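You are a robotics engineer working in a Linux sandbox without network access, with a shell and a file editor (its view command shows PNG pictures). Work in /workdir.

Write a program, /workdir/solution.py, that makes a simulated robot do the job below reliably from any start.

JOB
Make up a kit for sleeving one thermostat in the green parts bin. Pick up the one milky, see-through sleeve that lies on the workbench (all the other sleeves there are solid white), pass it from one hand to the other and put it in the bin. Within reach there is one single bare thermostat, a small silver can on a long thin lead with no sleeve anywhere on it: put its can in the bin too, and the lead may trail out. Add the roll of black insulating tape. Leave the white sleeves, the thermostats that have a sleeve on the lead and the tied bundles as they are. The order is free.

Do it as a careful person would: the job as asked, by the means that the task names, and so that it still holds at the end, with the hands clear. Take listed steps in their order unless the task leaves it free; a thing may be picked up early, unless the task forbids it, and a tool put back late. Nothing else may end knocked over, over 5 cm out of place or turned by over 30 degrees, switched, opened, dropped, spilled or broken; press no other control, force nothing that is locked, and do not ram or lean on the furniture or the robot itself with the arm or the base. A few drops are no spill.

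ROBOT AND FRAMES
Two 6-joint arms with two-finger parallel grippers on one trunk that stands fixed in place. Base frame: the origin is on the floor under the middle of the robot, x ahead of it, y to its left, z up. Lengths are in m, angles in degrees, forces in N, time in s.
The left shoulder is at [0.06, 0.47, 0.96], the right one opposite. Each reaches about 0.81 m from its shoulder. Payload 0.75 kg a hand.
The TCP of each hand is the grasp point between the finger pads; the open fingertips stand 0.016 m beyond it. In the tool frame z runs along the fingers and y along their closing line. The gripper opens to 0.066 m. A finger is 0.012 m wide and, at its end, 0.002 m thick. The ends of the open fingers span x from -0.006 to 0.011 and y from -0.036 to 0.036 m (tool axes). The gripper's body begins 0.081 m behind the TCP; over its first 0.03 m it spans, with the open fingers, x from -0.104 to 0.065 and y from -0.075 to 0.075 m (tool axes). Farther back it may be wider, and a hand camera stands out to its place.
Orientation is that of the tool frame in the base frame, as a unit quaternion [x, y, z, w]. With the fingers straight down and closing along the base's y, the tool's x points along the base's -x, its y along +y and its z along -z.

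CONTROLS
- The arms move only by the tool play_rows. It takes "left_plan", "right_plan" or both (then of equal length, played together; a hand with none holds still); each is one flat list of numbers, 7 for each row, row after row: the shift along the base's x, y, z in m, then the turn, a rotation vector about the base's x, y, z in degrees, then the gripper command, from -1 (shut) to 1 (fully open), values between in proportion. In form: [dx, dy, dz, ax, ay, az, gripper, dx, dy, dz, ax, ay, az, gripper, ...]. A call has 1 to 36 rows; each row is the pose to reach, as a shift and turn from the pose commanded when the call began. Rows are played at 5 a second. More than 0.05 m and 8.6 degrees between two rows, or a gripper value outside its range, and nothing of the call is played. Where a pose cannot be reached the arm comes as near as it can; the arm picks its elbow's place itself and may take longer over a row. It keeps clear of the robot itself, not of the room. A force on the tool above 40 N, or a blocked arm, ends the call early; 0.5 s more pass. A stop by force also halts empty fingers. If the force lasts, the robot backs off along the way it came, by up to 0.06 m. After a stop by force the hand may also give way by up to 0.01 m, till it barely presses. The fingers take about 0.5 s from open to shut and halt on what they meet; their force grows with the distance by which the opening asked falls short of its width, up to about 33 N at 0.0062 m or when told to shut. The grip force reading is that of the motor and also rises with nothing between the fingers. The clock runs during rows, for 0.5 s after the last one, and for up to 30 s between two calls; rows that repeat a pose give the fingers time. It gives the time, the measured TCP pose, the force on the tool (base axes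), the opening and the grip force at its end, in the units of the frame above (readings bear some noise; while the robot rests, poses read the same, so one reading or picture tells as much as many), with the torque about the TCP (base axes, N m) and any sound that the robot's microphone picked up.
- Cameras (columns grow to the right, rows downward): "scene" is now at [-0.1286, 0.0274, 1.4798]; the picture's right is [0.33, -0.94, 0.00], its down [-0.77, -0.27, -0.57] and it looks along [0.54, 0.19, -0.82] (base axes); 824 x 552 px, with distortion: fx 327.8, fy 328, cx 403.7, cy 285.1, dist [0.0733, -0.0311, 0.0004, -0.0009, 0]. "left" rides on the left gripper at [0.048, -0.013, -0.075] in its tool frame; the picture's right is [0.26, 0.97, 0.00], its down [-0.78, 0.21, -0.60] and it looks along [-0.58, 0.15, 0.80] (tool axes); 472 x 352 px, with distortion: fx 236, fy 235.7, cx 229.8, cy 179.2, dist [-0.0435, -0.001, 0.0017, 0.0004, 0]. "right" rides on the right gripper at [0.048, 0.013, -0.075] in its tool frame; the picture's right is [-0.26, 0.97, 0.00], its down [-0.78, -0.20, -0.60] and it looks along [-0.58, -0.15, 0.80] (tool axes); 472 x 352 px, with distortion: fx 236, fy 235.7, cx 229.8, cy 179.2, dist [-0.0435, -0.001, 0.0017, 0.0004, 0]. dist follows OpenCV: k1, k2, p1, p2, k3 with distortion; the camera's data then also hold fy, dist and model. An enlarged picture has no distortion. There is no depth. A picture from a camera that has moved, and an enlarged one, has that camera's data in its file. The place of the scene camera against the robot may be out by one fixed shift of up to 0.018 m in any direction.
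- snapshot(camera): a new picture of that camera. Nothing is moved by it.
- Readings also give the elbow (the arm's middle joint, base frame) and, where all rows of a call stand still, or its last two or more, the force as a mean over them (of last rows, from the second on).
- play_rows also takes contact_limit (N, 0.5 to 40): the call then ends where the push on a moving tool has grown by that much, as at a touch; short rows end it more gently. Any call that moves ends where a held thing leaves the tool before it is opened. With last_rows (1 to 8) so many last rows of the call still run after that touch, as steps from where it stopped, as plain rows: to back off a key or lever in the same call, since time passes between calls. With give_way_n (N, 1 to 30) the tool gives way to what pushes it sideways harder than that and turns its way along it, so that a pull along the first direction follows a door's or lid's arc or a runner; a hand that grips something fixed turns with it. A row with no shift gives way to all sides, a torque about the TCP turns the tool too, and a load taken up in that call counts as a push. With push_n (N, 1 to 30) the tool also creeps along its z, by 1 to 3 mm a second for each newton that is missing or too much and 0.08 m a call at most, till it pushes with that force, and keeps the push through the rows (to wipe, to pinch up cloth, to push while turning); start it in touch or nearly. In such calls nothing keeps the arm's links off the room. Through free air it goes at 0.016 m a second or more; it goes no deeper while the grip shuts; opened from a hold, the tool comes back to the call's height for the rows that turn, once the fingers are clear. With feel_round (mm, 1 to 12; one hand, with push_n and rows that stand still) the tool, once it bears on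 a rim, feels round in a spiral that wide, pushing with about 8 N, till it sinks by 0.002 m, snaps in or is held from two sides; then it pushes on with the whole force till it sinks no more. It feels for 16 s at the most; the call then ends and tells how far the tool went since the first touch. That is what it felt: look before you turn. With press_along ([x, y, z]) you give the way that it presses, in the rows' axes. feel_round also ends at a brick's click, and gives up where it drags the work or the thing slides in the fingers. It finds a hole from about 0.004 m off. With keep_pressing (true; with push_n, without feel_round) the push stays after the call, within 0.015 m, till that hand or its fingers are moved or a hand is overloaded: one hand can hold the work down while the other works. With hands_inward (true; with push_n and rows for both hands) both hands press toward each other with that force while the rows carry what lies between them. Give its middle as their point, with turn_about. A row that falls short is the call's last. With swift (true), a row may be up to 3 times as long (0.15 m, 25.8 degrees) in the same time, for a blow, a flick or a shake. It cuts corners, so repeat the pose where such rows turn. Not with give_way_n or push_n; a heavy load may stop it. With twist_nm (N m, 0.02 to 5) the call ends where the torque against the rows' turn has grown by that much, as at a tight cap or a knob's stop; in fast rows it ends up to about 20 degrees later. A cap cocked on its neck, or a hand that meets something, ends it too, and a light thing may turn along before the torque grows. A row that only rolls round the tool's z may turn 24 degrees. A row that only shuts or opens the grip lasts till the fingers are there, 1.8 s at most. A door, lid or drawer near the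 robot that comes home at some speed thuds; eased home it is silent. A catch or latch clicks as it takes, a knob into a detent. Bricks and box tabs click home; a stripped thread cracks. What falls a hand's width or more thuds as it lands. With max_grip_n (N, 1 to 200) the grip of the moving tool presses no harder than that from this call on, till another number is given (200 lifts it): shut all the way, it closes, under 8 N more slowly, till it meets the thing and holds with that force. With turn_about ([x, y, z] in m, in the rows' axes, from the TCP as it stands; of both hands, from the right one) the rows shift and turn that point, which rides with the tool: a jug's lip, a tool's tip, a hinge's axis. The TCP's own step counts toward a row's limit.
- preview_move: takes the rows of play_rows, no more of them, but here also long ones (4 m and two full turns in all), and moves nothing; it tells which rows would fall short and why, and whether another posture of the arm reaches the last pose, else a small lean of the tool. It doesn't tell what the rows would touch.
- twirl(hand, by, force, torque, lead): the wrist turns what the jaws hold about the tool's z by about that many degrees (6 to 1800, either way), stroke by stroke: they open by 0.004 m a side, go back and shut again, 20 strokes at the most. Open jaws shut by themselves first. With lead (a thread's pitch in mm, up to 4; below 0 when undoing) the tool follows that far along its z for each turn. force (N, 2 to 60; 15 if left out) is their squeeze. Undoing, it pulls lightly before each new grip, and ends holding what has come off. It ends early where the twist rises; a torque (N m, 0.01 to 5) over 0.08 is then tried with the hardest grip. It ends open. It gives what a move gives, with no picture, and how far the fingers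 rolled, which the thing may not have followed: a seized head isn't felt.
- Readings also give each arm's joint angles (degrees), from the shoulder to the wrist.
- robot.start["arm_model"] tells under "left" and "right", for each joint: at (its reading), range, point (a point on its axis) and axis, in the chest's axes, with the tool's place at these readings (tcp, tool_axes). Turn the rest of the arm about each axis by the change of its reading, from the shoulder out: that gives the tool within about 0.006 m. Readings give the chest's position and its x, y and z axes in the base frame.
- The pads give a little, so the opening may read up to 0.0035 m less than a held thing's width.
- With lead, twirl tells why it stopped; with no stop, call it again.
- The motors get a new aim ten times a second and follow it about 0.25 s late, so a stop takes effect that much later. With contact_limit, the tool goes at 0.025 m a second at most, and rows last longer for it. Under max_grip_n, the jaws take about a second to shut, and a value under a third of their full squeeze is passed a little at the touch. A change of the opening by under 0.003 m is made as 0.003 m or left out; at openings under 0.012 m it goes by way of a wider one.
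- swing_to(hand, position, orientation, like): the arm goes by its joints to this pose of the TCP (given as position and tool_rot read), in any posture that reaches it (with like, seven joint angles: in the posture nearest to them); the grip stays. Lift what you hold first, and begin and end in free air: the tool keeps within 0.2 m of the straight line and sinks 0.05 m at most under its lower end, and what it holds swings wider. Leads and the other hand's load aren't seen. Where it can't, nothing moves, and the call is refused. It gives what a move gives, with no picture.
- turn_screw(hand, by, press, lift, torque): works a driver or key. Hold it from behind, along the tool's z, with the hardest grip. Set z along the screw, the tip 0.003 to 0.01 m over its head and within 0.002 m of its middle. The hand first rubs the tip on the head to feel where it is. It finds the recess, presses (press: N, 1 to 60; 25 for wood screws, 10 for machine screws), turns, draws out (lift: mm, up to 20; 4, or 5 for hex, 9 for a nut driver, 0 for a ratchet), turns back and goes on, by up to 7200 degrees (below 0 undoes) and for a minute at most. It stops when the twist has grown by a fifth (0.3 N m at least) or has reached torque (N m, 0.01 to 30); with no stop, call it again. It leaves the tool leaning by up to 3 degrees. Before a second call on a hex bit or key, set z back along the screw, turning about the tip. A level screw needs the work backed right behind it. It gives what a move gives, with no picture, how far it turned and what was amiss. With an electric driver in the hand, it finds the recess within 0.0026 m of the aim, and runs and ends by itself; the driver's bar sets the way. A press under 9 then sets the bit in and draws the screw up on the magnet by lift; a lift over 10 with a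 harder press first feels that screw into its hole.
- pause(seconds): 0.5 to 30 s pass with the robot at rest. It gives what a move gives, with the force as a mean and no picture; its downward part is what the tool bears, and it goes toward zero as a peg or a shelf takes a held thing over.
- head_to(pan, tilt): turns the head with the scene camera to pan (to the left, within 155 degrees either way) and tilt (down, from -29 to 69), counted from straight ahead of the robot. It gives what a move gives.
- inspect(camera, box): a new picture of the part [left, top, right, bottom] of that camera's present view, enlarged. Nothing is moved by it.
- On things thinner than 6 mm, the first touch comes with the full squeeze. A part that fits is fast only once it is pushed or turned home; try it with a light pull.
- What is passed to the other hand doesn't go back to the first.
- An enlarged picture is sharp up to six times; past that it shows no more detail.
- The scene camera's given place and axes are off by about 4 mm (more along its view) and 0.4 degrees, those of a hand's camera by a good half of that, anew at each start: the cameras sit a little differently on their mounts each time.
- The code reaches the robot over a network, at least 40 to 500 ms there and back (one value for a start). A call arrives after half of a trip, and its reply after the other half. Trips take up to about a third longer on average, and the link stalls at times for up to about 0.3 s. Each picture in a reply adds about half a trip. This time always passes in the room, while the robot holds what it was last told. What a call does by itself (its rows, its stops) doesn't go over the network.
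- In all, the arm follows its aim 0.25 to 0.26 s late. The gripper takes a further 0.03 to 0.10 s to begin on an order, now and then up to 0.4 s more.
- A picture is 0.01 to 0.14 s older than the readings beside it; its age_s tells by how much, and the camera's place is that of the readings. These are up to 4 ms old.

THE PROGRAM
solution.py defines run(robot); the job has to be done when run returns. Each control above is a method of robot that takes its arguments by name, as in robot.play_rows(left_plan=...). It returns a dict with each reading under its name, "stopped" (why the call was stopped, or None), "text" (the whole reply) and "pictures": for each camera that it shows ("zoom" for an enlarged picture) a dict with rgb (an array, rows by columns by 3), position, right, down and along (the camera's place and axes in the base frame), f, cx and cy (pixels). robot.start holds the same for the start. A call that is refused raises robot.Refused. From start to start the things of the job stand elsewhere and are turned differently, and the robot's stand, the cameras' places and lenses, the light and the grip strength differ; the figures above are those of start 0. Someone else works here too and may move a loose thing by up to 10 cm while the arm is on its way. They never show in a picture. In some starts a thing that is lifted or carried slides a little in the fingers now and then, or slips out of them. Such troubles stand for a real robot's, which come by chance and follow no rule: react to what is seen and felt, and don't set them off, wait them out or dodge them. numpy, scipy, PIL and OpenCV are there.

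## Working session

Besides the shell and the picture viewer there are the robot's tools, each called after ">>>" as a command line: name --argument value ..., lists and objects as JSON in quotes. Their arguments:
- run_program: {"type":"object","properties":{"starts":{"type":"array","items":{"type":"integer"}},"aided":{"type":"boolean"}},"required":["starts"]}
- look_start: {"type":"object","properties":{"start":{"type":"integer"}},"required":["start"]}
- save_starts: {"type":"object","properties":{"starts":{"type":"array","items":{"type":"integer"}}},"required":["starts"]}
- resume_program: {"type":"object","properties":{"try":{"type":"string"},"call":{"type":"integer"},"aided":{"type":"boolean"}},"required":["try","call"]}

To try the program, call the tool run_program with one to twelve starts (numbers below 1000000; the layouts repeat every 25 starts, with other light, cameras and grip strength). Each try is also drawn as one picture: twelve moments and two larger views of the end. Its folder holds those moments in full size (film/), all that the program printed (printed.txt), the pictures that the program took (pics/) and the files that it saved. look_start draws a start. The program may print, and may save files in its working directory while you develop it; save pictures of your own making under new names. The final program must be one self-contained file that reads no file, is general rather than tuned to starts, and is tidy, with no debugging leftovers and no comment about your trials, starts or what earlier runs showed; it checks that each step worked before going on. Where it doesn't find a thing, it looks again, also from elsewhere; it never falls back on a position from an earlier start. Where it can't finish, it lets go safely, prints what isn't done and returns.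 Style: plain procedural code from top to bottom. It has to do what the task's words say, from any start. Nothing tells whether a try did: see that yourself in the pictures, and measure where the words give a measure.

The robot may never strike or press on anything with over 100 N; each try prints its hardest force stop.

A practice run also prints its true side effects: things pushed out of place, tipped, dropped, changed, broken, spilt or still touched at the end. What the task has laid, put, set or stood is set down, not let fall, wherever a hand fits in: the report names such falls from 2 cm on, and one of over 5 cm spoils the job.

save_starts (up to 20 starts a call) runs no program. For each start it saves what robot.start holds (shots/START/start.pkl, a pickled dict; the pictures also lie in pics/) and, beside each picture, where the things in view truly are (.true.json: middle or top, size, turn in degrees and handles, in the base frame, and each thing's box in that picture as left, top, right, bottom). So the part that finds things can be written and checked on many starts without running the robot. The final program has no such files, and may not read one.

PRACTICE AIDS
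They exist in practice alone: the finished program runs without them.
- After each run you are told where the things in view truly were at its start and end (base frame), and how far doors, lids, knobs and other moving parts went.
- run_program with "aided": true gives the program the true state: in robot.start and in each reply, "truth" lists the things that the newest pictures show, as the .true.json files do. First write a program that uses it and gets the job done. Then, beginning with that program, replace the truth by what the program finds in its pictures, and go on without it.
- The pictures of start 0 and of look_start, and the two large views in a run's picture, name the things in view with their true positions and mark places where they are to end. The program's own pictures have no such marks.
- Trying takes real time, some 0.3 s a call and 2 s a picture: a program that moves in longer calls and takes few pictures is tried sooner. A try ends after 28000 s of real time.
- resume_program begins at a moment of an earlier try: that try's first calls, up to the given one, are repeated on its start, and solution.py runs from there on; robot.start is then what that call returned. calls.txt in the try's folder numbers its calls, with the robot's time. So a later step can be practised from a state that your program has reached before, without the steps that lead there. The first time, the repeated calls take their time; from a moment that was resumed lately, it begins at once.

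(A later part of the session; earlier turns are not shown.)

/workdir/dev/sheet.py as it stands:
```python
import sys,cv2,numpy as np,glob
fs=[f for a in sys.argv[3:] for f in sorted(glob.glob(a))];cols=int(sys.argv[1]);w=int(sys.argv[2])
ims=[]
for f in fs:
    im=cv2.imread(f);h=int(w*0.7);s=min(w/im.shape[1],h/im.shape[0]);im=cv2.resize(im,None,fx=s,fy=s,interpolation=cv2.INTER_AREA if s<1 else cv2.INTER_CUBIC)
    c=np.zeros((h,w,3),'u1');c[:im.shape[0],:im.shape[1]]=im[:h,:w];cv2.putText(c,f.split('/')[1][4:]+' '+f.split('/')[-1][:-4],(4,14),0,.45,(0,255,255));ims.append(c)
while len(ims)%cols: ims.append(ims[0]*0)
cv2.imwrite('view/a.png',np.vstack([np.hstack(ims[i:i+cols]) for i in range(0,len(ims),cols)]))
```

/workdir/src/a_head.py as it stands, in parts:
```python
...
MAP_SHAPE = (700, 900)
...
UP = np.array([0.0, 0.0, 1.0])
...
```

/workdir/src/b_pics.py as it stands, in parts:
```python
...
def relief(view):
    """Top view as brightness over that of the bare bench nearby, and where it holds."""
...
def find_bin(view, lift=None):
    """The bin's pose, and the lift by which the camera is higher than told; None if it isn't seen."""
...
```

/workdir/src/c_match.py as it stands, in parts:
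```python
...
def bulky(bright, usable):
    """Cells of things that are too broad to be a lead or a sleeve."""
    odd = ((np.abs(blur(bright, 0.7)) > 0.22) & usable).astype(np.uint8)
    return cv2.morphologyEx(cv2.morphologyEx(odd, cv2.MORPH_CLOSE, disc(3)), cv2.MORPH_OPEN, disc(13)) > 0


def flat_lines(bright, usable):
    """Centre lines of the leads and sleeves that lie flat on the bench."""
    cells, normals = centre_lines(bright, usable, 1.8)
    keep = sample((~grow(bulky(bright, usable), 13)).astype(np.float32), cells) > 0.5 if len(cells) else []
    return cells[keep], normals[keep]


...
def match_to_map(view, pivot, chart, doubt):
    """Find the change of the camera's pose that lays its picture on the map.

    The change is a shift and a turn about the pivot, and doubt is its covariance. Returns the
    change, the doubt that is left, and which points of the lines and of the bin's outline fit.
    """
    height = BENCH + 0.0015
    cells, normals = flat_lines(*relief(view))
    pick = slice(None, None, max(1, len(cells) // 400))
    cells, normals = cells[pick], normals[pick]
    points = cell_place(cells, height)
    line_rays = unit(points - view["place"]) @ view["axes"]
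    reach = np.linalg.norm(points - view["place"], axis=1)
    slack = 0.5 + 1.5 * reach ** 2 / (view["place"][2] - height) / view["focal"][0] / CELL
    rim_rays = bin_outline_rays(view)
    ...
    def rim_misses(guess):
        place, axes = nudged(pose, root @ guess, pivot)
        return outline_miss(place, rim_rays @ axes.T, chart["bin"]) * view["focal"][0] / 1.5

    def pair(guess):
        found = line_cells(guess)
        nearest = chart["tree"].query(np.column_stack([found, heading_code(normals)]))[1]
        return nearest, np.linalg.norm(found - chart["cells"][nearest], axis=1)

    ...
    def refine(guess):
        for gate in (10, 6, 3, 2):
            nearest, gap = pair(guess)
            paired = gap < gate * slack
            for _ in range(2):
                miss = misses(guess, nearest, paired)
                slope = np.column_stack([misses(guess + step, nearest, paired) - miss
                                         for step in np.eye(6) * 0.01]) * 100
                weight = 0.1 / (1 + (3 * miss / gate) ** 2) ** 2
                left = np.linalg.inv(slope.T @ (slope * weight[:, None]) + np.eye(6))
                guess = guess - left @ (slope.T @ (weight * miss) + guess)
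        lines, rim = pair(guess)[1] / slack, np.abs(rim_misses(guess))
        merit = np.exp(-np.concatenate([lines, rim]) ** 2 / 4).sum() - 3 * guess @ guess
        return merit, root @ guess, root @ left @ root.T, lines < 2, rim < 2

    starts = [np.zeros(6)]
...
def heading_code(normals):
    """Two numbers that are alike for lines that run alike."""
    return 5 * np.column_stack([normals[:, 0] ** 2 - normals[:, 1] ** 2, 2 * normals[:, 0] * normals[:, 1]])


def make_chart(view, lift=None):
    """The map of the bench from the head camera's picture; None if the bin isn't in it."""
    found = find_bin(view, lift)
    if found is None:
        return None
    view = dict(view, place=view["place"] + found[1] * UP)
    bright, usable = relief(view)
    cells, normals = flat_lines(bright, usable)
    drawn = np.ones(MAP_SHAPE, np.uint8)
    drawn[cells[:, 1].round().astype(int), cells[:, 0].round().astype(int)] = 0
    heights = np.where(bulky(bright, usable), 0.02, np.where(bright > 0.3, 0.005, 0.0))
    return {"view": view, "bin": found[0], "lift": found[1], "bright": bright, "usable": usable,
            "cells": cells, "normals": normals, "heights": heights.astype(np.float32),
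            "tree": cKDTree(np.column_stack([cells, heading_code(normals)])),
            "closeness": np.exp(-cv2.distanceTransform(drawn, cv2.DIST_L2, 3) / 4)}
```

```bash
cd /workdir && cat src/f_plan.py src/g_steps.py
```

```text
# ---------------------------------------------------------------- planning

def along_edges(points, step=0.009):
    """Points along the edges of the hull of these corners."""
    points = np.array(points, float)
    hull = ConvexHull(points)
    edges = {tuple(sorted(np.delete(face, k))) for i, face in enumerate(hull.simplices)
             for k, j in enumerate(hull.neighbors[i]) if hull.equations[i, :3] @ hull.equations[j, :3] < 0.9999}
    return np.vstack([points] + [np.linspace(points[a], points[b], int(np.linalg.norm(points[a] - points[b]) / step) + 2)[1:-1]
                                 for a, b in edges])


def hand_shape(hand, opening):
    """Points on the outside of the gripper, in the tool frame."""
    side = SIDE[hand]
    rail = corners([-0.021, 0.021], [-0.076, 0.076], [-0.077, -0.1]) + corners([-0.036, 0.036], [-0.015, 0.015], [-0.097])
    bracket = [[x, y, z] for x, z in ((-0.036, -0.085), (-0.104, -0.096), (-0.117, -0.122), (-0.077, -0.14), (-0.03, -0.137))
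               for y in (-0.021, 0.021)]
    camera = corners([0.03, 0.069], [side * 0.005, side * 0.026], [-0.075, -0.098])
    wrist = corners([-0.027, 0.027], [-0.027, 0.027], [-0.11, -0.225])
    fingers = [finger_corners(opening, -1), finger_corners(opening, 1)]
    return np.vstack([along_edges(part) for part in (rail, bracket, camera, wrist, *fingers)]).astype(np.float32)


def bin_distances():
    """Distance to the bin's walls on a 2 mm grid over one half of it."""
    x, y, wall = BIN_LENGTH / 2, BIN_WIDTH / 2, 0.004
    boxes = [([-x, y - wall, 0], [x, y, BIN_HEIGHT]), ([x - wall, -y, 0], [x, y, BIN_HEIGHT]),
             ([x - 0.02, -y, 0.1], [x, y, 0.118]), ([-x - 0.003, -y, 0], [wall - x, y, BIN_FRONT]),
             ([-x, y - 0.013, 0], [wall - x, y, BIN_HEIGHT])]
    grid = np.ix_(np.arange(-85, 86) * 0.002, np.arange(65) * 0.002, np.arange(90) * 0.002)
    return np.min([np.sqrt(sum(np.maximum(np.maximum(a - axis, axis - b), 0) ** 2 for axis, a, b in zip(grid, low, high)))
                   for low, high in boxes], 0).astype(np.float32)


BIN_DISTANCES = bin_distances()


def carried(shape, place, axes):
    """A shape's points for one tool pose or a stack of them."""
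    return shape @ np.swapaxes(axes, -1, -2) + place[..., None, :]


def in_bin_frame(job, points):
    place, axes = job["chart"]["bin"]
    return (points - place) @ axes


def bin_gap(job, points):
    """The least distance of each set of points from the bin's walls."""
    local = in_bin_frame(job, points) / 0.002
    x, y, z = local[..., 0] + 85.5, np.abs(local[..., 1]) + 0.5, local[..., 2] + 0.5
    return BIN_DISTANCES[x.clip(0, 170).astype(int), y.clip(0, 64).astype(int), z.clip(0, 89).astype(int)].min(-1)


def short_of(value, least):
    return np.maximum(least - value, 0)


def overreach(job, hand, place, axes):
    """By how much (m) a pose is beyond the arm's reach or the range of its joints."""
    error = job[hand]["error"]
    wrist = place - error[6:9] - HAND * (turn(-error[9:]) @ axes)[..., 2] - SHOULDER[hand]
    joints = joints_for(job, hand, place, axes)
    return (short_of(WRIST_REACH, np.linalg.norm(wrist, axis=-1))
            + 0.002 * (short_of(joints, JOINTS_LOW) + short_of(JOINTS_HIGH, joints)).sum(-1))


def leaning(forward_lean, left_lean, spin):
    """Tool axes: pointing down, spun about the vertical, then leant so that the fingers point ahead and left."""
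    zero = 0 * spin
    return turn(np.stack([left_lean, -forward_lean, zero], -1)) @ turn(np.stack([zero, zero, spin], -1)) @ DOWN


def backed(pose, distance):
    """The pose drawn back along the fingers."""
    return pose[0] - distance * pose[1][..., 2], pose[1]


def raised(job, hand, pose, rise):
    """The pose lifted, and drawn toward the shoulder as far as the reach demands."""
    place = pose[0] + np.asarray(rise)[..., None] * UP
    wrist = place - job[hand]["error"][6:9] - HAND * pose[1][..., 2] - SHOULDER[hand]
    out = np.linalg.norm(wrist[..., :2], axis=-1, keepdims=True)
    most = np.sqrt(np.maximum(WRIST_REACH ** 2 - wrist[..., 2:] ** 2, 0.01))
    return place - short_of(most, out) * wrist * [1, 1, 0] / out, pose[1]


def search(cost, bounds):
    """The values within the bounds, followed by a spin, for which the cost is lowest; and that cost."""
    best = min((differential_evolution(cost, bounds + [(spin - 50, spin + 50)], vectorized=True, updating="deferred",
                                       seed=1, popsize=10, maxiter=120, tol=0, atol=0.0003, polish=False)
                for spin in (-135, -45, 45, 135)), key=lambda result: result.fun)
    return best.x, best.fun


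def charge_for(fault):
    """The cost of being amiss by so much (m): above FEASIBLE, and steep."""
    return np.where(fault > 0, FEASIBLE + 5 * fault, 0)


def travel(job, hand, goal, step=0.022):
    """Go to a pose by the lowest route that keeps hand and load off the bin and the bench."""
    arm = job[hand]
    shape = np.vstack([hand_shape(hand, opening_of(job, hand)), arm["load"]])
    start = true_pose(hand, arm["error"], arm["joints"])

    def room(pose):
        points = carried(shape, *pose)
        return min(bin_gap(job, points), (points[:, 2].min() - BENCH) / 2)

    needed = min(0.018, room(start) - 0.002, room(goal) - 0.002)
    for height in BENCH + np.arange(0, 0.3, 0.02):
        poses = [raised(job, hand, pose, height - pose[0][2]) for pose in (start, goal) if pose[0][2] < height]
        route = [joints_for(job, hand, *pose) for pose in poses + [goal]]
        track = track_through(hand, [arm["joints"], *route], 0.012)
        if all(room(true_pose(hand, arm["error"], joints)) >= needed for joints in track):
            break
    note("travel", hand, height - BENCH, needed)  # DEV
    return move(job, {hand: route}, step)


def clutter_map(job, spared, size):
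    """Heights of the things on the bench, a little enlarged, without what lies round the spared points."""
    heights = job["chart"]["heights"].copy()
    for cell in place_cell(spared):
        cv2.circle(heights, (int(cell[0]), int(cell[1])), int(size / CELL), 0, -1)
    return cv2.dilate(heights, disc(7))


def grasp_fault(job, hand, pose, shape, clutter):
    """By how much (m) grasp poses are out of reach, or too near the bin or other things."""
    points = carried(shape, *pose)
    cells = place_cell(points).astype(int)
    heights = clutter[cells[..., 1].clip(0, MAP_SHAPE[0] - 1), cells[..., 0].clip(0, MAP_SHAPE[1] - 1)]
    crowding = np.where(heights > 0, short_of(points[..., 2] - BENCH, heights + 0.003), 0).max(-1)
    hover = backed(pose, HOVER)
    room = np.minimum(bin_gap(job, points), bin_gap(job, carried(shape, *hover)))
    return overreach(job, hand, *pose) + overreach(job, hand, *hover) + short_of(room, 0.008), crowding + short_of(room, 0.016)


def choose_grasp(job, hand, spots, closings, height, opening, clutter, most_lean):
    """The best grasp at one of these spots, each with its level closing line; None if all are faulty.

    The tool may lean about that line, and a little across it. Its lowest corner is at this height.
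    """
    grid = np.array(corners(range(len(spots)), np.arange(-most_lean, most_lean + 1, 4), (-12, -6, 0, 6, 12)))
    index, lean, tilt = grid.T
    closing, spot = closings[index], spots[index]
    ahead = np.cross(closing, -UP)
    axes = turn(ahead * tilt[:, None]) @ turn(closing * lean[:, None]) @ np.stack([ahead, closing, np.cross(ahead, closing)], -1)
    shape = hand_shape(hand, opening)
    place = spot - axes @ [0.002, 0, TIP]
    place = place + axes[..., 2] * ((BENCH + height - carried(shape, place, axes)[..., 2].min(-1)) / axes[:, 2, 2])[:, None]
    fault, crowding = grasp_fault(job, hand, (place, axes), shape, clutter)
    spin = joints_for(job, hand, place, axes)[:, 5]
    cost = charge_for(fault) + 2 * crowding + 0.0002 * np.abs(lean) + 0.001 * np.abs(tilt) + 0.00002 * np.abs(spin)
    best = np.argmin(cost)
    note("grasp", hand, grid[best], cost[best], fault[best], crowding[best])  # DEV
    return ((place[best], axes[best]), cost[best]) if cost[best] < FEASIBLE else None


def in_tool_frame(points, pose):
    return (points - pose[0]) @ pose[1]


def plan_placing(job, hand, load, width, joints):
    """The pose in the bin at which a load comes lowest, and its cost; None if there is none.

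    The hand's body is wider than the bin, so this is a search. It spares turning from these joint angles.
    """
    shape = hand_shape(hand, width + RELEASE)
    middle, axes = job["chart"]["bin"]

    def pose_of(x):
        return middle + x[:3].T @ axes.T, leaning(*x[3:])

    def over_floor(points):
        floor = BENCH + BIN_FLOOR + 0 * points[..., 2]
        for spot, radius, height in job["contents"]:
            floor = np.where(np.linalg.norm(in_bin_frame(job, points)[..., :2] - spot, axis=-1) < radius,
                             np.maximum(floor, BENCH + BIN_FLOOR + height), floor)
        return (points[..., 2] - floor).min(-1)

    def cost(x):
        pose = pose_of(x)
        body, held = carried(shape, *pose), carried(load, *pose)
        room = bin_gap(job, body)
        fault = (overreach(job, hand, *pose) + short_of(over_floor(body), 0.002) + short_of(over_floor(held), 0)
                 + short_of([BIN_LENGTH / 2 - 0.016, BIN_WIDTH / 2 - 0.016],
                            np.abs(in_bin_frame(job, held)[..., :2]).max(-2)).sum(-1))
        for rise in (0.02, 0.045, 0.08):
            above = raised(job, hand, pose, rise)
            room = np.minimum(room, bin_gap(job, carried(shape, *above)))
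            fault += short_of(bin_gap(job, carried(load, *above)), 0.01)
        height = (held[..., 2].mean(-1) + held[..., 2].min(-1)) / 2 - BENCH
        spin = np.abs(joints_for(job, hand, *pose)[:, 5] - joints[5])
        return (height + 0.5 * short_of(room, 0.016) + 0.00004 * spin
                + charge_for(fault + short_of(room, 0.008) + 0.2 * short_of(room, 0.001) * (BIN_HEIGHT - x[2])))

    values, least = search(cost, PLACINGS)
    held = carried(load, *pose_of(values))[:, 2] - BENCH - BIN_FLOOR  # DEV
    note("placing", hand, least, values * [1000, 1000, 1000, 1, 1, 1], "low %.0f mean %.0f" % (held.min() * 1000, held.mean() * 1000))  # DEV
    return (pose_of(values), least) if least < FEASIBLE else None


def plan_pass(job, sleeve):
    """Poses of both hands for passing the sleeve, whose points are given in the left tool's frame."""
    sleeve = sleeve if np.linalg.norm(sleeve[0]) < np.linalg.norm(sleeve[-1]) else sleeve[::-1]
    spot, inward = sleeve[-9], unit(sleeve[-12] - sleeve[-6])
    shapes = {hand: hand_shape(hand, PASS_OPENING) for hand in SIDE}
    wanted = job["chart"]["bin"][0] + [-0.12, 0.13, 0.05]
    plans = []
    for side in (-1, 1):
        across = unit(np.cross(inward, np.cross([0, side, 0], inward)))
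        fingers = unit(across + 0.25 * inward)
        toward = unit(inward - (inward @ fingers) * fingers)
        taker = np.column_stack([toward, np.cross(fingers, toward), fingers])

        def poses_of(x):
            place, axes = wanted + x[:3].T, leaning(*x[3:])
            return {"left": (place, axes), "right": (place + axes @ (spot - taker @ [0.002, 0, 0.002]), axes @ taker)}

        def cost(x):
            poses, fault = poses_of(x), 0
            for hand, pose in poses.items():
                for station in (pose, backed(pose, 0.06)):
                    points = carried(shapes[hand], *station)
                    fault = fault + (overreach(job, hand, *station) + short_of(bin_gap(job, points), 0.025)
                                     + short_of(points[..., 2].min(-1), BENCH + 0.05))
                fault = fault + 0.1 * short_of(SIDE[hand] * pose[1][:, 1, 2], 0.35)
            return 0.4 * np.linalg.norm(x[:3], axis=0) + charge_for(fault)

        values, least = search(cost, [(-0.08, 0.08), (-0.15, 0.1), (0, 0.2), (-30, 50), (-75, -15)])
        note("pass", side, least, values * [1000, 1000, 1000, 1, 1, 1])  # DEV
        plans.append((least, side, poses_of(values)))
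    least, _, poses = min(plans)
    return poses if least < FEASIBLE else None


# ---------------------------------------------------------------- looking over the bench

def zoom_on(job, point, focal=1700):
    """An enlarged picture of the head camera round a point."""
    overview = job["overview"]
    half = np.array(overview["rgb"].shape[1::-1]) * overview["focal"][0] / focal / 2
    middle = np.clip(project(overview, point), half, overview["rgb"].shape[1::-1] - half)
    box = [int(n) for n in (*(middle - half), *(middle + half))]
    return as_view(job["robot"].inspect(camera="scene", box=box)["pictures"]["zoom"])


def park(job, hands=("left", "right")):
    """Take the hands up and out to the sides, clear of the work and of the head camera's view."""
    routes = {}
    for hand in hands:
        now = true_pose(hand, job[hand]["error"], job[hand]["joints"])
        routes[hand] = [joints_for(job, hand, *raised(job, hand, now, max(BENCH + 0.22 - now[0][2], 0))),
                        inverse(hand, PARKED[hand], DOWN)]
    return move(job, routes, step=0.028)


def survey(job):
    """Map the bench with the hands out of the way."""
    park(job)
    if job["overview"] is None:
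        job["reading"] = job["robot"].head_to(pan=6, tilt=45)
        job["overview"] = as_view(job["robot"].snapshot(camera="scene")["pictures"]["scene"])
    tiles = [zoom_on(job, np.array([x, y, BENCH])) for x, y in ((0.46, 0.27), (0.46, -0.08), (0.74, 0.3), (0.74, -0.09))]
    job["chart"] = make_chart(stitch(tiles), job["chart"] and job["chart"]["lift"])


def calibrate(job, hand):
    """Find out where a hand truly is, by two looks at the bench beside the bin."""
    corner = job["chart"]["bin"][0]
    looks = {"left": [([-0.18, 0.18, 0.22], (5, 0, 0)), ([-0.14, 0.14, 0.2], (15, -10, -50))],
             "right": [([-0.22, -0.1, 0.27], (12, 12, 30)), ([-0.16, 0.03, 0.23], (15, 28, 70))]}[hand]
    for offset, angles in looks:
        travel(job, hand, (corner + offset, leaning(*np.array(angles, float))))
        look(job, hand)


# ---------------------------------------------------------------- taking, passing and setting down

def holds(job, hand):
    return job[hand]["grip"] == -1 and opening_of(job, hand) > 0.0012


def take(job, hand, grasp, opening, points, still_there, press=0.0):
    """Go down to a grasp if its thing is still there, grip and lift; True if the hand then holds it."""
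    set_grip(job, hand, opening)
    for distance in (HOVER, 0.04):
        if not travel(job, hand, backed(grasp, distance)):
            return False
        view = look(job, hand)
        if not (view["matched"] and still_there(view)):
            return False
    if not move_to(job, hand, backed(grasp, 0.02), (grasp[0] - press * UP, grasp[1]), step=0.008, touching=True):
        return False
    gripped = grasp[0] + (tool_now(job, hand)[0] - grasp[0]) * [1, 1, 0 if press else 1], grasp[1]
    keep_raw(job, hand, "at_grasp")  # DEV
    set_grip(job, hand, 0)
    if holds(job, hand):
        job[hand]["load"] = in_tool_frame(points, gripped)
    else:
        set_grip(job, hand, opening)
    return move_to(job, hand, raised(job, hand, grasp, 0.05), step=0.012) and holds(job, hand)


def set_down(job, hand, size, height):
    """Carry what the hand holds into the bin, lower it and let go; True if it was let go there."""
    arm = job[hand]
    plan = plan_placing(job, hand, arm["load"], opening_of(job, hand), arm["joints"])
    if plan is None:
        return False
    pose = plan[0]
    points = carried(arm["load"], *pose)
    rise = BENCH + BIN_HEIGHT + 0.02 - points[:, 2].min()
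    way_in = [raised(job, hand, pose, part) for part in np.linspace(rise, 0, 6)]
    if not (travel(job, hand, way_in[0]) and holds(job, hand) and look(job, hand)["matched"]):
        return False
    lowered = move_to(job, hand, *way_in, step=0.012) and holds(job, hand)
    keep_raw(job, hand, "in_bin")  # DEV
    if lowered:
        set_grip(job, hand, opening_of(job, hand) + RELEASE + 0.002)
        arm["load"] = np.zeros((0, 3))
        job["contents"].append((in_bin_frame(job, points).mean(0)[:2], size, height))
    move_to(job, hand, *[pose for pose in way_in[::-1] if pose[0][2] > tool_now(job, hand)[0][2] + 0.005], step=0.015)
    return lowered


def pass_over(job):
    """Hand the sleeve from the left to the right; True if the right hand then holds it."""
    poses = plan_pass(job, job["left"]["load"])
    if poses is None or not (travel(job, "left", poses["left"]) and holds(job, "left")):
        return False
    look(job, "left")
    sleeve = carried(job["left"]["load"], *tool_now(job, "left"))
    goal = nudged(poses["right"], change_between(poses["left"], tool_now(job, "left")), poses["left"][0])
    set_grip(job, "right", PASS_OPENING)
    if not travel(job, "right", backed(goal, 0.06)):
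        return False
    look(job, "right")
    for depth in (0.0, 0.008):
        if not move_to(job, "right", backed(goal, 0.02), backed(goal, -depth), step=0.01):
            break
        keep_raw(job, "right", "pass"); peek(job, goal[0], "pass_scene")  # DEV
        set_grip(job, "right", 0)
        if holds(job, "right"):
            job["right"]["load"] = in_tool_frame(sleeve, tool_now(job, "right"))
            set_grip(job, "left", PASS_OPENING)
            job["left"]["load"] = np.zeros((0, 3))
            move_to(job, "left", backed(poses["left"], 0.06), step=0.012)
            park(job, ["left"])
            return holds(job, "right")
        set_grip(job, "right", PASS_OPENING)
    move_to(job, "right", backed(goal, 0.06), step=0.012)
    return False


def best_taker(job, options, opening, width, points, clutter, height, most_lean):
    """Of several (hand, spots, closing lines), the hand and grasp that serve best for setting down."""
    plans = []
    for hand, spots, closings in options:
        found = choose_grasp(job, hand, spots, closings, height, opening, clutter, most_lean)
        placing = found and plan_placing(job, hand, in_tool_frame(points, found[0]), width, joints_for(job, hand, *found[0]))
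        if placing:
            plans.append((found[1] + placing[1], len(plans), hand, found[0]))
    return min(plans)[2:] if plans else (None, None)


def fetch_sleeve(job):
    sleeve = find_sleeve(job["chart"])
    if sleeve is None:
        return False
    ends = np.array([5, 5, 35, 35])
    closings = np.cross(UP, unit(sleeve[ends + 2] - sleeve[ends - 2])) * np.array([[1], [-1], [1], [-1]])
    found = choose_grasp(job, "left", sleeve[ends], closings, 0.0, SLEEVE_OPENING, clutter_map(job, sleeve, 0.005), 32)

    def still_there(view):
        evidence, in_sight = line_evidence(view, sleeve)
        note("sleeve evidence", in_sight.sum(), evidence[in_sight])  # DEV
        return np.sum(evidence[in_sight] < 0.25) <= 0.3 * in_sight.sum()

    return (found is not None and take(job, "left", found[0], SLEEVE_OPENING, sleeve, still_there, press=0.004)
            and pass_over(job) and set_down(job, "right", 0.07, 2 * SLEEVE_RADIUS))


def fetch_tape(job):
    top = find_tape(job["chart"]["view"])
    if top is None:
        return False
    outward = np.column_stack([circle(36), np.zeros(36)])
    points = top + np.vstack([TAPE_OUTER * outward[::3], TAPE_OUTER * outward[::3] - TAPE_HEIGHT * UP])
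    sight = top - job["chart"]["view"]["place"]
    clutter = clutter_map(job, [top, top - sight * TAPE_HEIGHT / sight[2]], TAPE_OUTER + 0.004)
    spots = top + 0.0215 * outward - 0.006 * UP
    hand, grasp = best_taker(job, [(hand, spots, flip * outward) for hand in SIDE for flip in (1, -1)],
                             TAPE_OPENING, TAPE_OUTER - TAPE_INNER, points, clutter, 0.005, 24)

    def still_there(view):
        seen = find_tape(view)
        note("tape seen", None if seen is None else (seen - top) * 1000)  # DEV
        return seen is not None and np.linalg.norm(seen - top) < 0.005

    return (hand is not None and take(job, hand, grasp, TAPE_OPENING, points, still_there)
            and set_down(job, hand, TAPE_OUTER + 0.012, TAPE_HEIGHT))


def fetch_thermostat(job):
    found = find_thermostat(job["chart"])
    if found is None:
        return False
    middle, axes, size, lead = found
    points = middle + np.array(corners(*np.outer(size, [-0.5, 0.5]))) @ axes.T
    eye = job["chart"]["view"]["place"]
    clutter = clutter_map(job, np.vstack([on_plane(eye, points - eye, BENCH), points, lead[:50:3]]), 0.008)
    hand, grasp = best_taker(job, [(hand, middle[None], flip * axes[None, :, 1]) for hand in SIDE for flip in (1, -1)],
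                             size[1] + 0.02, size[1], points, clutter, 0.004, 52)

    def still_there(view):
        share, seen, *_ = fit_can(view, middle, axes[:, 0], 0.004)
        note("can seen", share, (seen - middle) * 1000)  # DEV
        return share > 0.35

    return (hand is not None and take(job, hand, grasp, size[1] + 0.02, points, still_there)
            and set_down(job, hand, 0.03, size[2]))
```

>>> run_program --starts '[0]'

```text
start 0: the program ran to its end; ended at 97 s after 40 calls; force stops 0; side effects: milky sleeve is still touched; milky sleeve does not stay where it was left; picture: runs/013_start0/film.png
truly, at the start (base frame, m): milky sleeve middle [0.524, 0.14, 0.782], turned -90.0 degrees; green parts bin middle [0.58, -0.02, 0.842], turned -90.0 degrees; thermostat middle [0.617, 0.164, 0.789], turned -104.0 degrees; insulating tape middle [0.456, 0.133, 0.789], turned -114.0 degrees; half-sleeved thermostat middle [0.402, 0.071, 0.789], turned 4.0 degrees; sleeved thermostat middle [0.438, 0.227, 0.789], turned -102.0 degrees; lead wire middle [0.39, 0.303, 0.782]; half-fitted sleeve middle [0.382, 0.313, 0.782], turned 84.0 degrees; sleeved thermostat middle [0.472, 0.243, 0.789], turned -82.0 degrees; sleeved thermostat middle [0.463, 0.286, 0.789], turned -76.0 degrees; fitted sleeve middle [0.491, 0.225, 0.785], turned 5.0 degrees; sleeved thermostat middle [0.489, 0.272, 0.789], turned -130.0 degrees; sleeved thermostat middle [0.451, 0.33, 0.789], turned -90.0 degrees; fitted sleeve middle [0.526, 0.253, 0.785], turned 12.0 degrees; fitted sleeve middle [0.537, 0.248, 0.788], turned -20.0 degrees; fitted sleeve middle [0.517, 0.29, 0.785], turned 0.0 degrees
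truly, at the end (base frame, m): milky sleeve middle [0.545, -0.024, 0.952], turned 142.0 degrees; green parts bin middle [0.58, -0.02, 0.842], turned -90.0 degrees; thermostat middle [0.617, 0.164, 0.789], turned -104.0 degrees; insulating tape middle [0.456, 0.133, 0.789], turned -114.0 degrees; half-sleeved thermostat middle [0.402, 0.071, 0.789], turned 4.0 degrees; fitted sleeve middle [0.491, 0.225, 0.785], turned 5.0 degrees; sleeved thermostat middle [0.438, 0.227, 0.789], turned -102.0 degrees; lead wire middle [0.694, 0.172, 0.783]; fitted sleeve middle [0.537, 0.248, 0.788], turned -20.0 degrees; sleeved thermostat middle [0.472, 0.243, 0.789], turned -82.0 degrees; fitted sleeve middle [0.526, 0.253, 0.785], turned 12.0 degrees; thermostat bundle middle [0.79, -0.204, 0.837], turned -90.0 degrees; sleeved thermostat middle [0.489, 0.272, 0.789], turned -130.0 degrees; lead wire middle [0.67, 0.227, 0.782]; sleeved thermostat middle [0.463, 0.286, 0.789], turned -76.0 degrees; fitted sleeve middle [0.517, 0.29, 0.785], turned 0.0 degrees
fetch_sleeve False 97.0
```

```bash
cd /workdir && ls runs/013_start0 && cat runs/013_start0/notes.txt && python3 dev/sheet.py 4 470 "runs/013_start0/look*.jpg" "runs/013_start0/pass_scene.jpg"
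```

```text
calls.txt
film
film.png
look01.jpg
look02.jpg
look03.jpg
look04.jpg
look05.jpg
look06.jpg
look07_at_grasp.jpg
look08.jpg
look09.jpg
look10_pass.jpg
look11.jpg
notes.txt
pass_scene.jpg
pics
printed.txt
solution.py
move left 4.8 [-0.9 -1.5 -1.3] [ 0.229  0.344 -0.115] 0.066 False
move right 4.8 [ 0.3  2.7 -2.8] [-0.344  0.115 -0.229] 0.066 False
travel right 0 0.018
move right 14.1 [-0.8 -1.6 -1.2] [-0.339 -0.009  0.087] 0.066 False
look right True [ 4.6 11.   6.7] [ 0.5 -3.  -0.4] [3.7 5.6 4.2] 196/355 380/380
   -> look01 [ 0.4 -0.1  1.1]
travel right 0 0.018
move right 18.1 [-2.   0.8 -0. ] [-0.14  -0.22  -0.031] 0.066 False
look right True [-10.   13.8  -6.5] [-1.9 -0.1 -0.5] [1.6 1.3 2. ] 366/454 250/261
   -> look02 [0.4 0.  1. ]
move right 24.5 [ 1.7  0.3 -0.6] [ 0.    -0.115  0.344] 0.066 False
travel left 0 0.018
move left 29.8 [ 1.4  0.5 -1. ] [0.224 0.3   0.124] 0.066 False
look left True [-5.4  7.6  0.6] [ 0.469  0.675 -0.655] [4.2 5.8 4.6] 391/451 0/0
   -> look03 [0.394 0.181 1.   ]
travel left 0 0.018
move left 34.1 [ 1.3 -1.5  2.5] [-0.236 -0.603  0.199] 0.066 False
look left True [0.  8.9 1.1] [-1.4 -0.4 -0.3] [2.1 2.1 2. ] 414/438 291/343
   -> look04 [0.439 0.14  0.984]
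grasp left [ 0 -4  0] 0.001686 0 0
grip left 36.6 0.02 0.02 0 None
travel left 0 0.018
move left 39.3 [-1.5  0.7 -3.1] [ 0.166 -0.42  -0.029] 0.02 False
look left True [ 1.5  0.4 -0.5] [-0.115 -0.14  -0.14 ] [1.3 1.3 1. ] 486/510 24/24
   -> look05 [0.52  0.197 0.873]
sleeve evidence 14 [0.679 0.886 0.804 0.775 0.796 0.828 0.777 0.797 0.856 0.864 0.85  0.838 0.876 0.879]
travel left 0 0.01795
move left 41.6 [-0.683 -0.422  0.19 ] [ 0.08   0.009 -0.095] 0.02 False
look left True [0.196 0.309 0.011] [-0.035  0.108 -0.164] [1.  0.9 1.4] 262/289 30/30
   -> look06 [0.52  0.193 0.837]
sleeve evidence 18 [1.  1.  0.9 0.9 0.9 0.9 0.9 0.9 0.9 0.9 0.9 1.  0.9 0.9 0.9 1.  1.  0.9]
move left 44.9 [1.2 0.8 4.6] [0.231 0.138 0.242] 0.0194 True
grip left 47 0 0.0034 33 None
move left 49.2 [-0.1  0.4 -2.2] [ 0.129  0.065 -0.124] 0.0034 False
pass -1 0.008233 [  -2.4   -0.9   20.4  -29.9  -38.4 -141.2]
pass 1 0.02628 [-44.5  42.   23.9  12.3 -54.8 -49.9]
travel left 0.08 0.018
move left 59.1 [ 1.3  1.1 -0.3] [-0.127  0.061  0.265] 0.0034 False
look left True [ 0.902 -0.517  0.141] [-0.394 -0.028  0.1  ] [1.4 2.3 1.4] 32/86 242/242
   -> look08 [0.458 0.123 0.85 ]
grip right 61.1 0.04 0.04 0 None
travel right 0 0.018
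move right 72.9 [ 1.6 -1.4 -0.7] [ 0.737 -0.278 -0.318] 0.04 False
look right True [-2.9 -1.5 -5.1] [-0.781  0.625  0.493] [0.5 2.7 1.1] 124/148 78/78
   -> look09 [0.407 0.047 0.913]
move right 76.1 [-0.1    0.073 -0.048] [ 0.421 -0.231 -0.17 ] 0.04 False
grip right 78.1 0 0.0017 32.7 None
grip left 79.5 0.04 0.0404 0 None
move left 82 [-0.039  0.68   0.931] [ 0.104 -0.471  0.172] 0.0404 False
move left 89.7 [-1.2 -1.8  1.5] [-0.115  0.573 -0.344] 0.0404 False
placing right 0.02334 [-44.5  35.6  42.9  20.   18.1 126.6] low 0 mean 26
travel right 0.22 0.018
move right 97 [1.9 0.2 6.3] [ 0.496 -0.523 -0.007] 0.0017 False
look right False [ 0.024 -0.636 -0.424] [ 0.086  0.17  -0.257] [2.4 2.1 1.9] 20/37 170/498
   -> look11 [0.517 0.011 0.97 ]
== fetch_sleeve False
```

View /workdir/view/a.png

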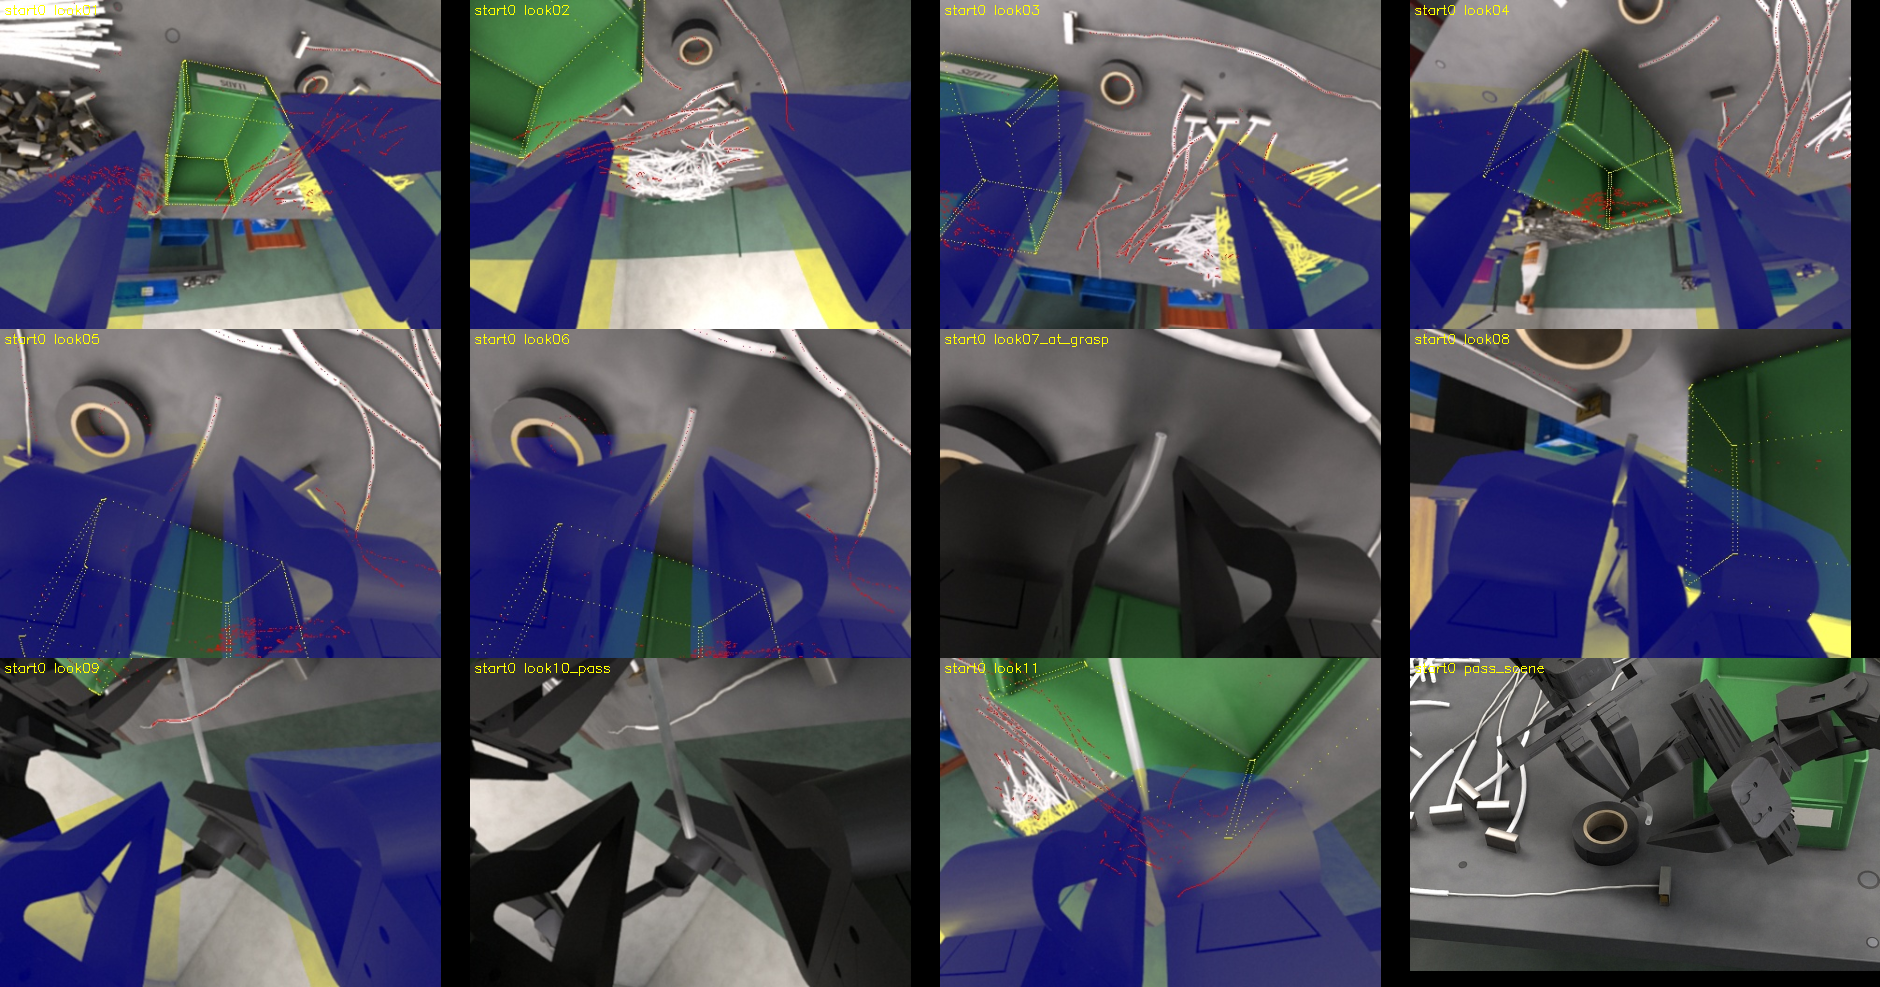

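```bash
cd /workdir && python3 - <<'EOF'
import re
def sub(path, old, new, count=1):
    s=open(path).read()
    assert s.count(old)>=1, (path, old)
    open(path,'w').write(s.replace(old,new,count))

# signed rim misses out of the match
sub('src/c_match.py', '''        lines, rim = pair(guess)[1] / slack, np.abs(rim_misses(guess))
        merit = np.exp(-np.concatenate([lines, rim]) ** 2 / 4).sum() - 3 * guess @ guess
        return merit, root @ guess, root @ left @ root.T, lines < 2, rim < 2
''','''        lines, rim = pair(guess)[1] / slack, rim_misses(guess)
        merit = np.exp(-np.concatenate([lines, rim]) ** 2 / 4).sum() - 3 * guess @ guess
        return merit, root @ guess, root @ left @ root.T, lines < 2, rim[rim > -2] < 2
''')
sub('src/c_match.py', '''    change, the doubt that is left, and which points of the lines and of the bin's outline fit.
''','''    change, the doubt that is left, and which points of the lines and of the bin's outline fit.
    Points of the outline that lie within the bin come from what covers it, and are left out.
''')
s=open('src/c_match.py').read()
i=s.index('def make_chart')
s=s[:i]+'''def describe(view):
    """What a picture shows on the bench: its relief, its lines and the rough heights of things."""
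    bright, usable = relief(view)
    cells, normals = flat_lines(bright, usable)
    heights = np.where(bulky(bright, usable), 0.02, np.where(bright > 0.3, 0.005, 0.0)).astype(np.float32)
    return {"view": view, "bright": bright, "usable": usable, "cells": cells, "normals": normals, "heights": heights}


def make_chart(view, lift=None):
    """The map of the bench from the head camera's picture; None if the bin isn't in it."""
    found = find_bin(view, lift)
    if found is None:
        return None
    chart = describe(dict(view, place=view["place"] + found[1] * UP))
    cells, drawn = chart["cells"], np.ones(MAP_SHAPE, np.uint8)
    drawn[cells[:, 1].round().astype(int), cells[:, 0].round().astype(int)] = 0
    return dict(chart, bin=found[0], lift=found[1],
                tree=cKDTree(np.column_stack([cells, heading_code(chart["normals"])])),
                closeness=np.exp(-cv2.distanceTransform(drawn, cv2.DIST_L2, 3) / 4))
'''
open('src/c_match.py','w').write(s)
EOF
cat dev/load.py dev/t10.py; cat runs/013_start0/calls.txt | cut -c1-200 | head -20; ls runs/013_start0/pics | head -50
```

```text
import glob,pickle,time,json,sys,os
for f in sorted(glob.glob('/workdir/src/[a-y]_*.py')): exec(compile(open(f).read(),f,'exec'))
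np.set_printoptions(precision=3,suppress=True,linewidth=200)
def note(*a): print(*[np.round(x,3) if isinstance(x,(float,np.ndarray,np.floating)) else x for x in a])
def fake_job(f):
    D=pickle.load(open(f,'rb'))
    ch=make_chart(stitch([as_view(p) for p in D['tiles']]))
    off=ch['bin'][0]-D['b']-[.58,-.02,.78]
    job={'chart':ch,'reading':{'left_opening':0.,'right_opening':0.}}
    for h in SIDE: job[h]={'error':np.r_[np.zeros(6),off,np.zeros(3)],'load':np.zeros((0,3))}
    return job
LOGS=['runs/006_start0/log.pkl']+['runs/007_start%d/log.pkl'%n for n in (10,14,11,3)]
exec(open('dev/load.py').read())
np.set_printoptions(precision=3)
def take(job,hand,grasp,opening,points,still_there,press=0):
    job[hand]['load']=in_tool_frame(points,grasp);print('TAKE',hand,grasp[0],grasp[1][:,2]);return press>0
def pass_over(job):
    p=plan_pass(job,job['left']['load'])
    a,b=[carried(hand_shape(h,PASS_OPENING),*p[h]) for h in SIDE]
    print('hand gap',cKDTree(a).query(b)[0].min(),[joints_for(job,h,*p[h]).round() for h in SIDE])
    plan_placing(job,'right',in_tool_frame(carried(job['left']['load'],*p['left']),p['right']),.003,joints_for(job,'right',*p['right']))
for f in LOGS:
    job=fake_job(f);job['contents']=[];print(f)
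    for g in (fetch_sleeve,fetch_tape,fetch_thermostat):
        t=time.time();g(job);print('   %.1fs'%(time.time()-t))
1 4.8 s play_rows
2 6.1 s head_to
3 6.4 s snapshot
4 6.7 s inspect
5 6.9 s inspect
6 7.2 s inspect
7 7.5 s inspect
8 14.1 s play_rows
9 14.3 s snapshot
10 18.1 s play_rows
11 18.2 s snapshot
12 24.5 s play_rows
13 29.8 s play_rows
14 30.0 s snapshot
15 34.1 s play_rows
16 34.3 s snapshot
17 36.6 s play_rows
18 39.3 s play_rows
19 39.5 s snapshot
20 41.6 s play_rows
000_left.json
000_left.png
000_right.json
000_right.png
000_scene.json
000_scene.png
004_scene.json
004_scene.png
005_zoom.json
005_zoom.png
006_zoom.json
006_zoom.png
007_zoom.json
007_zoom.png
008_zoom.json
008_zoom.png
011_right.json
011_right.png
013_right.json
013_right.png
018_left.json
018_left.png
020_left.json
020_left.png
024_left.json
024_left.png
027_left.json
027_left.png
029_left.json
029_left.png
035_left.json
035_left.png
040_right.json
040_right.png
043_right.json
043_right.png
044_zoom.json
044_zoom.png
053_right.json
053_right.png
```

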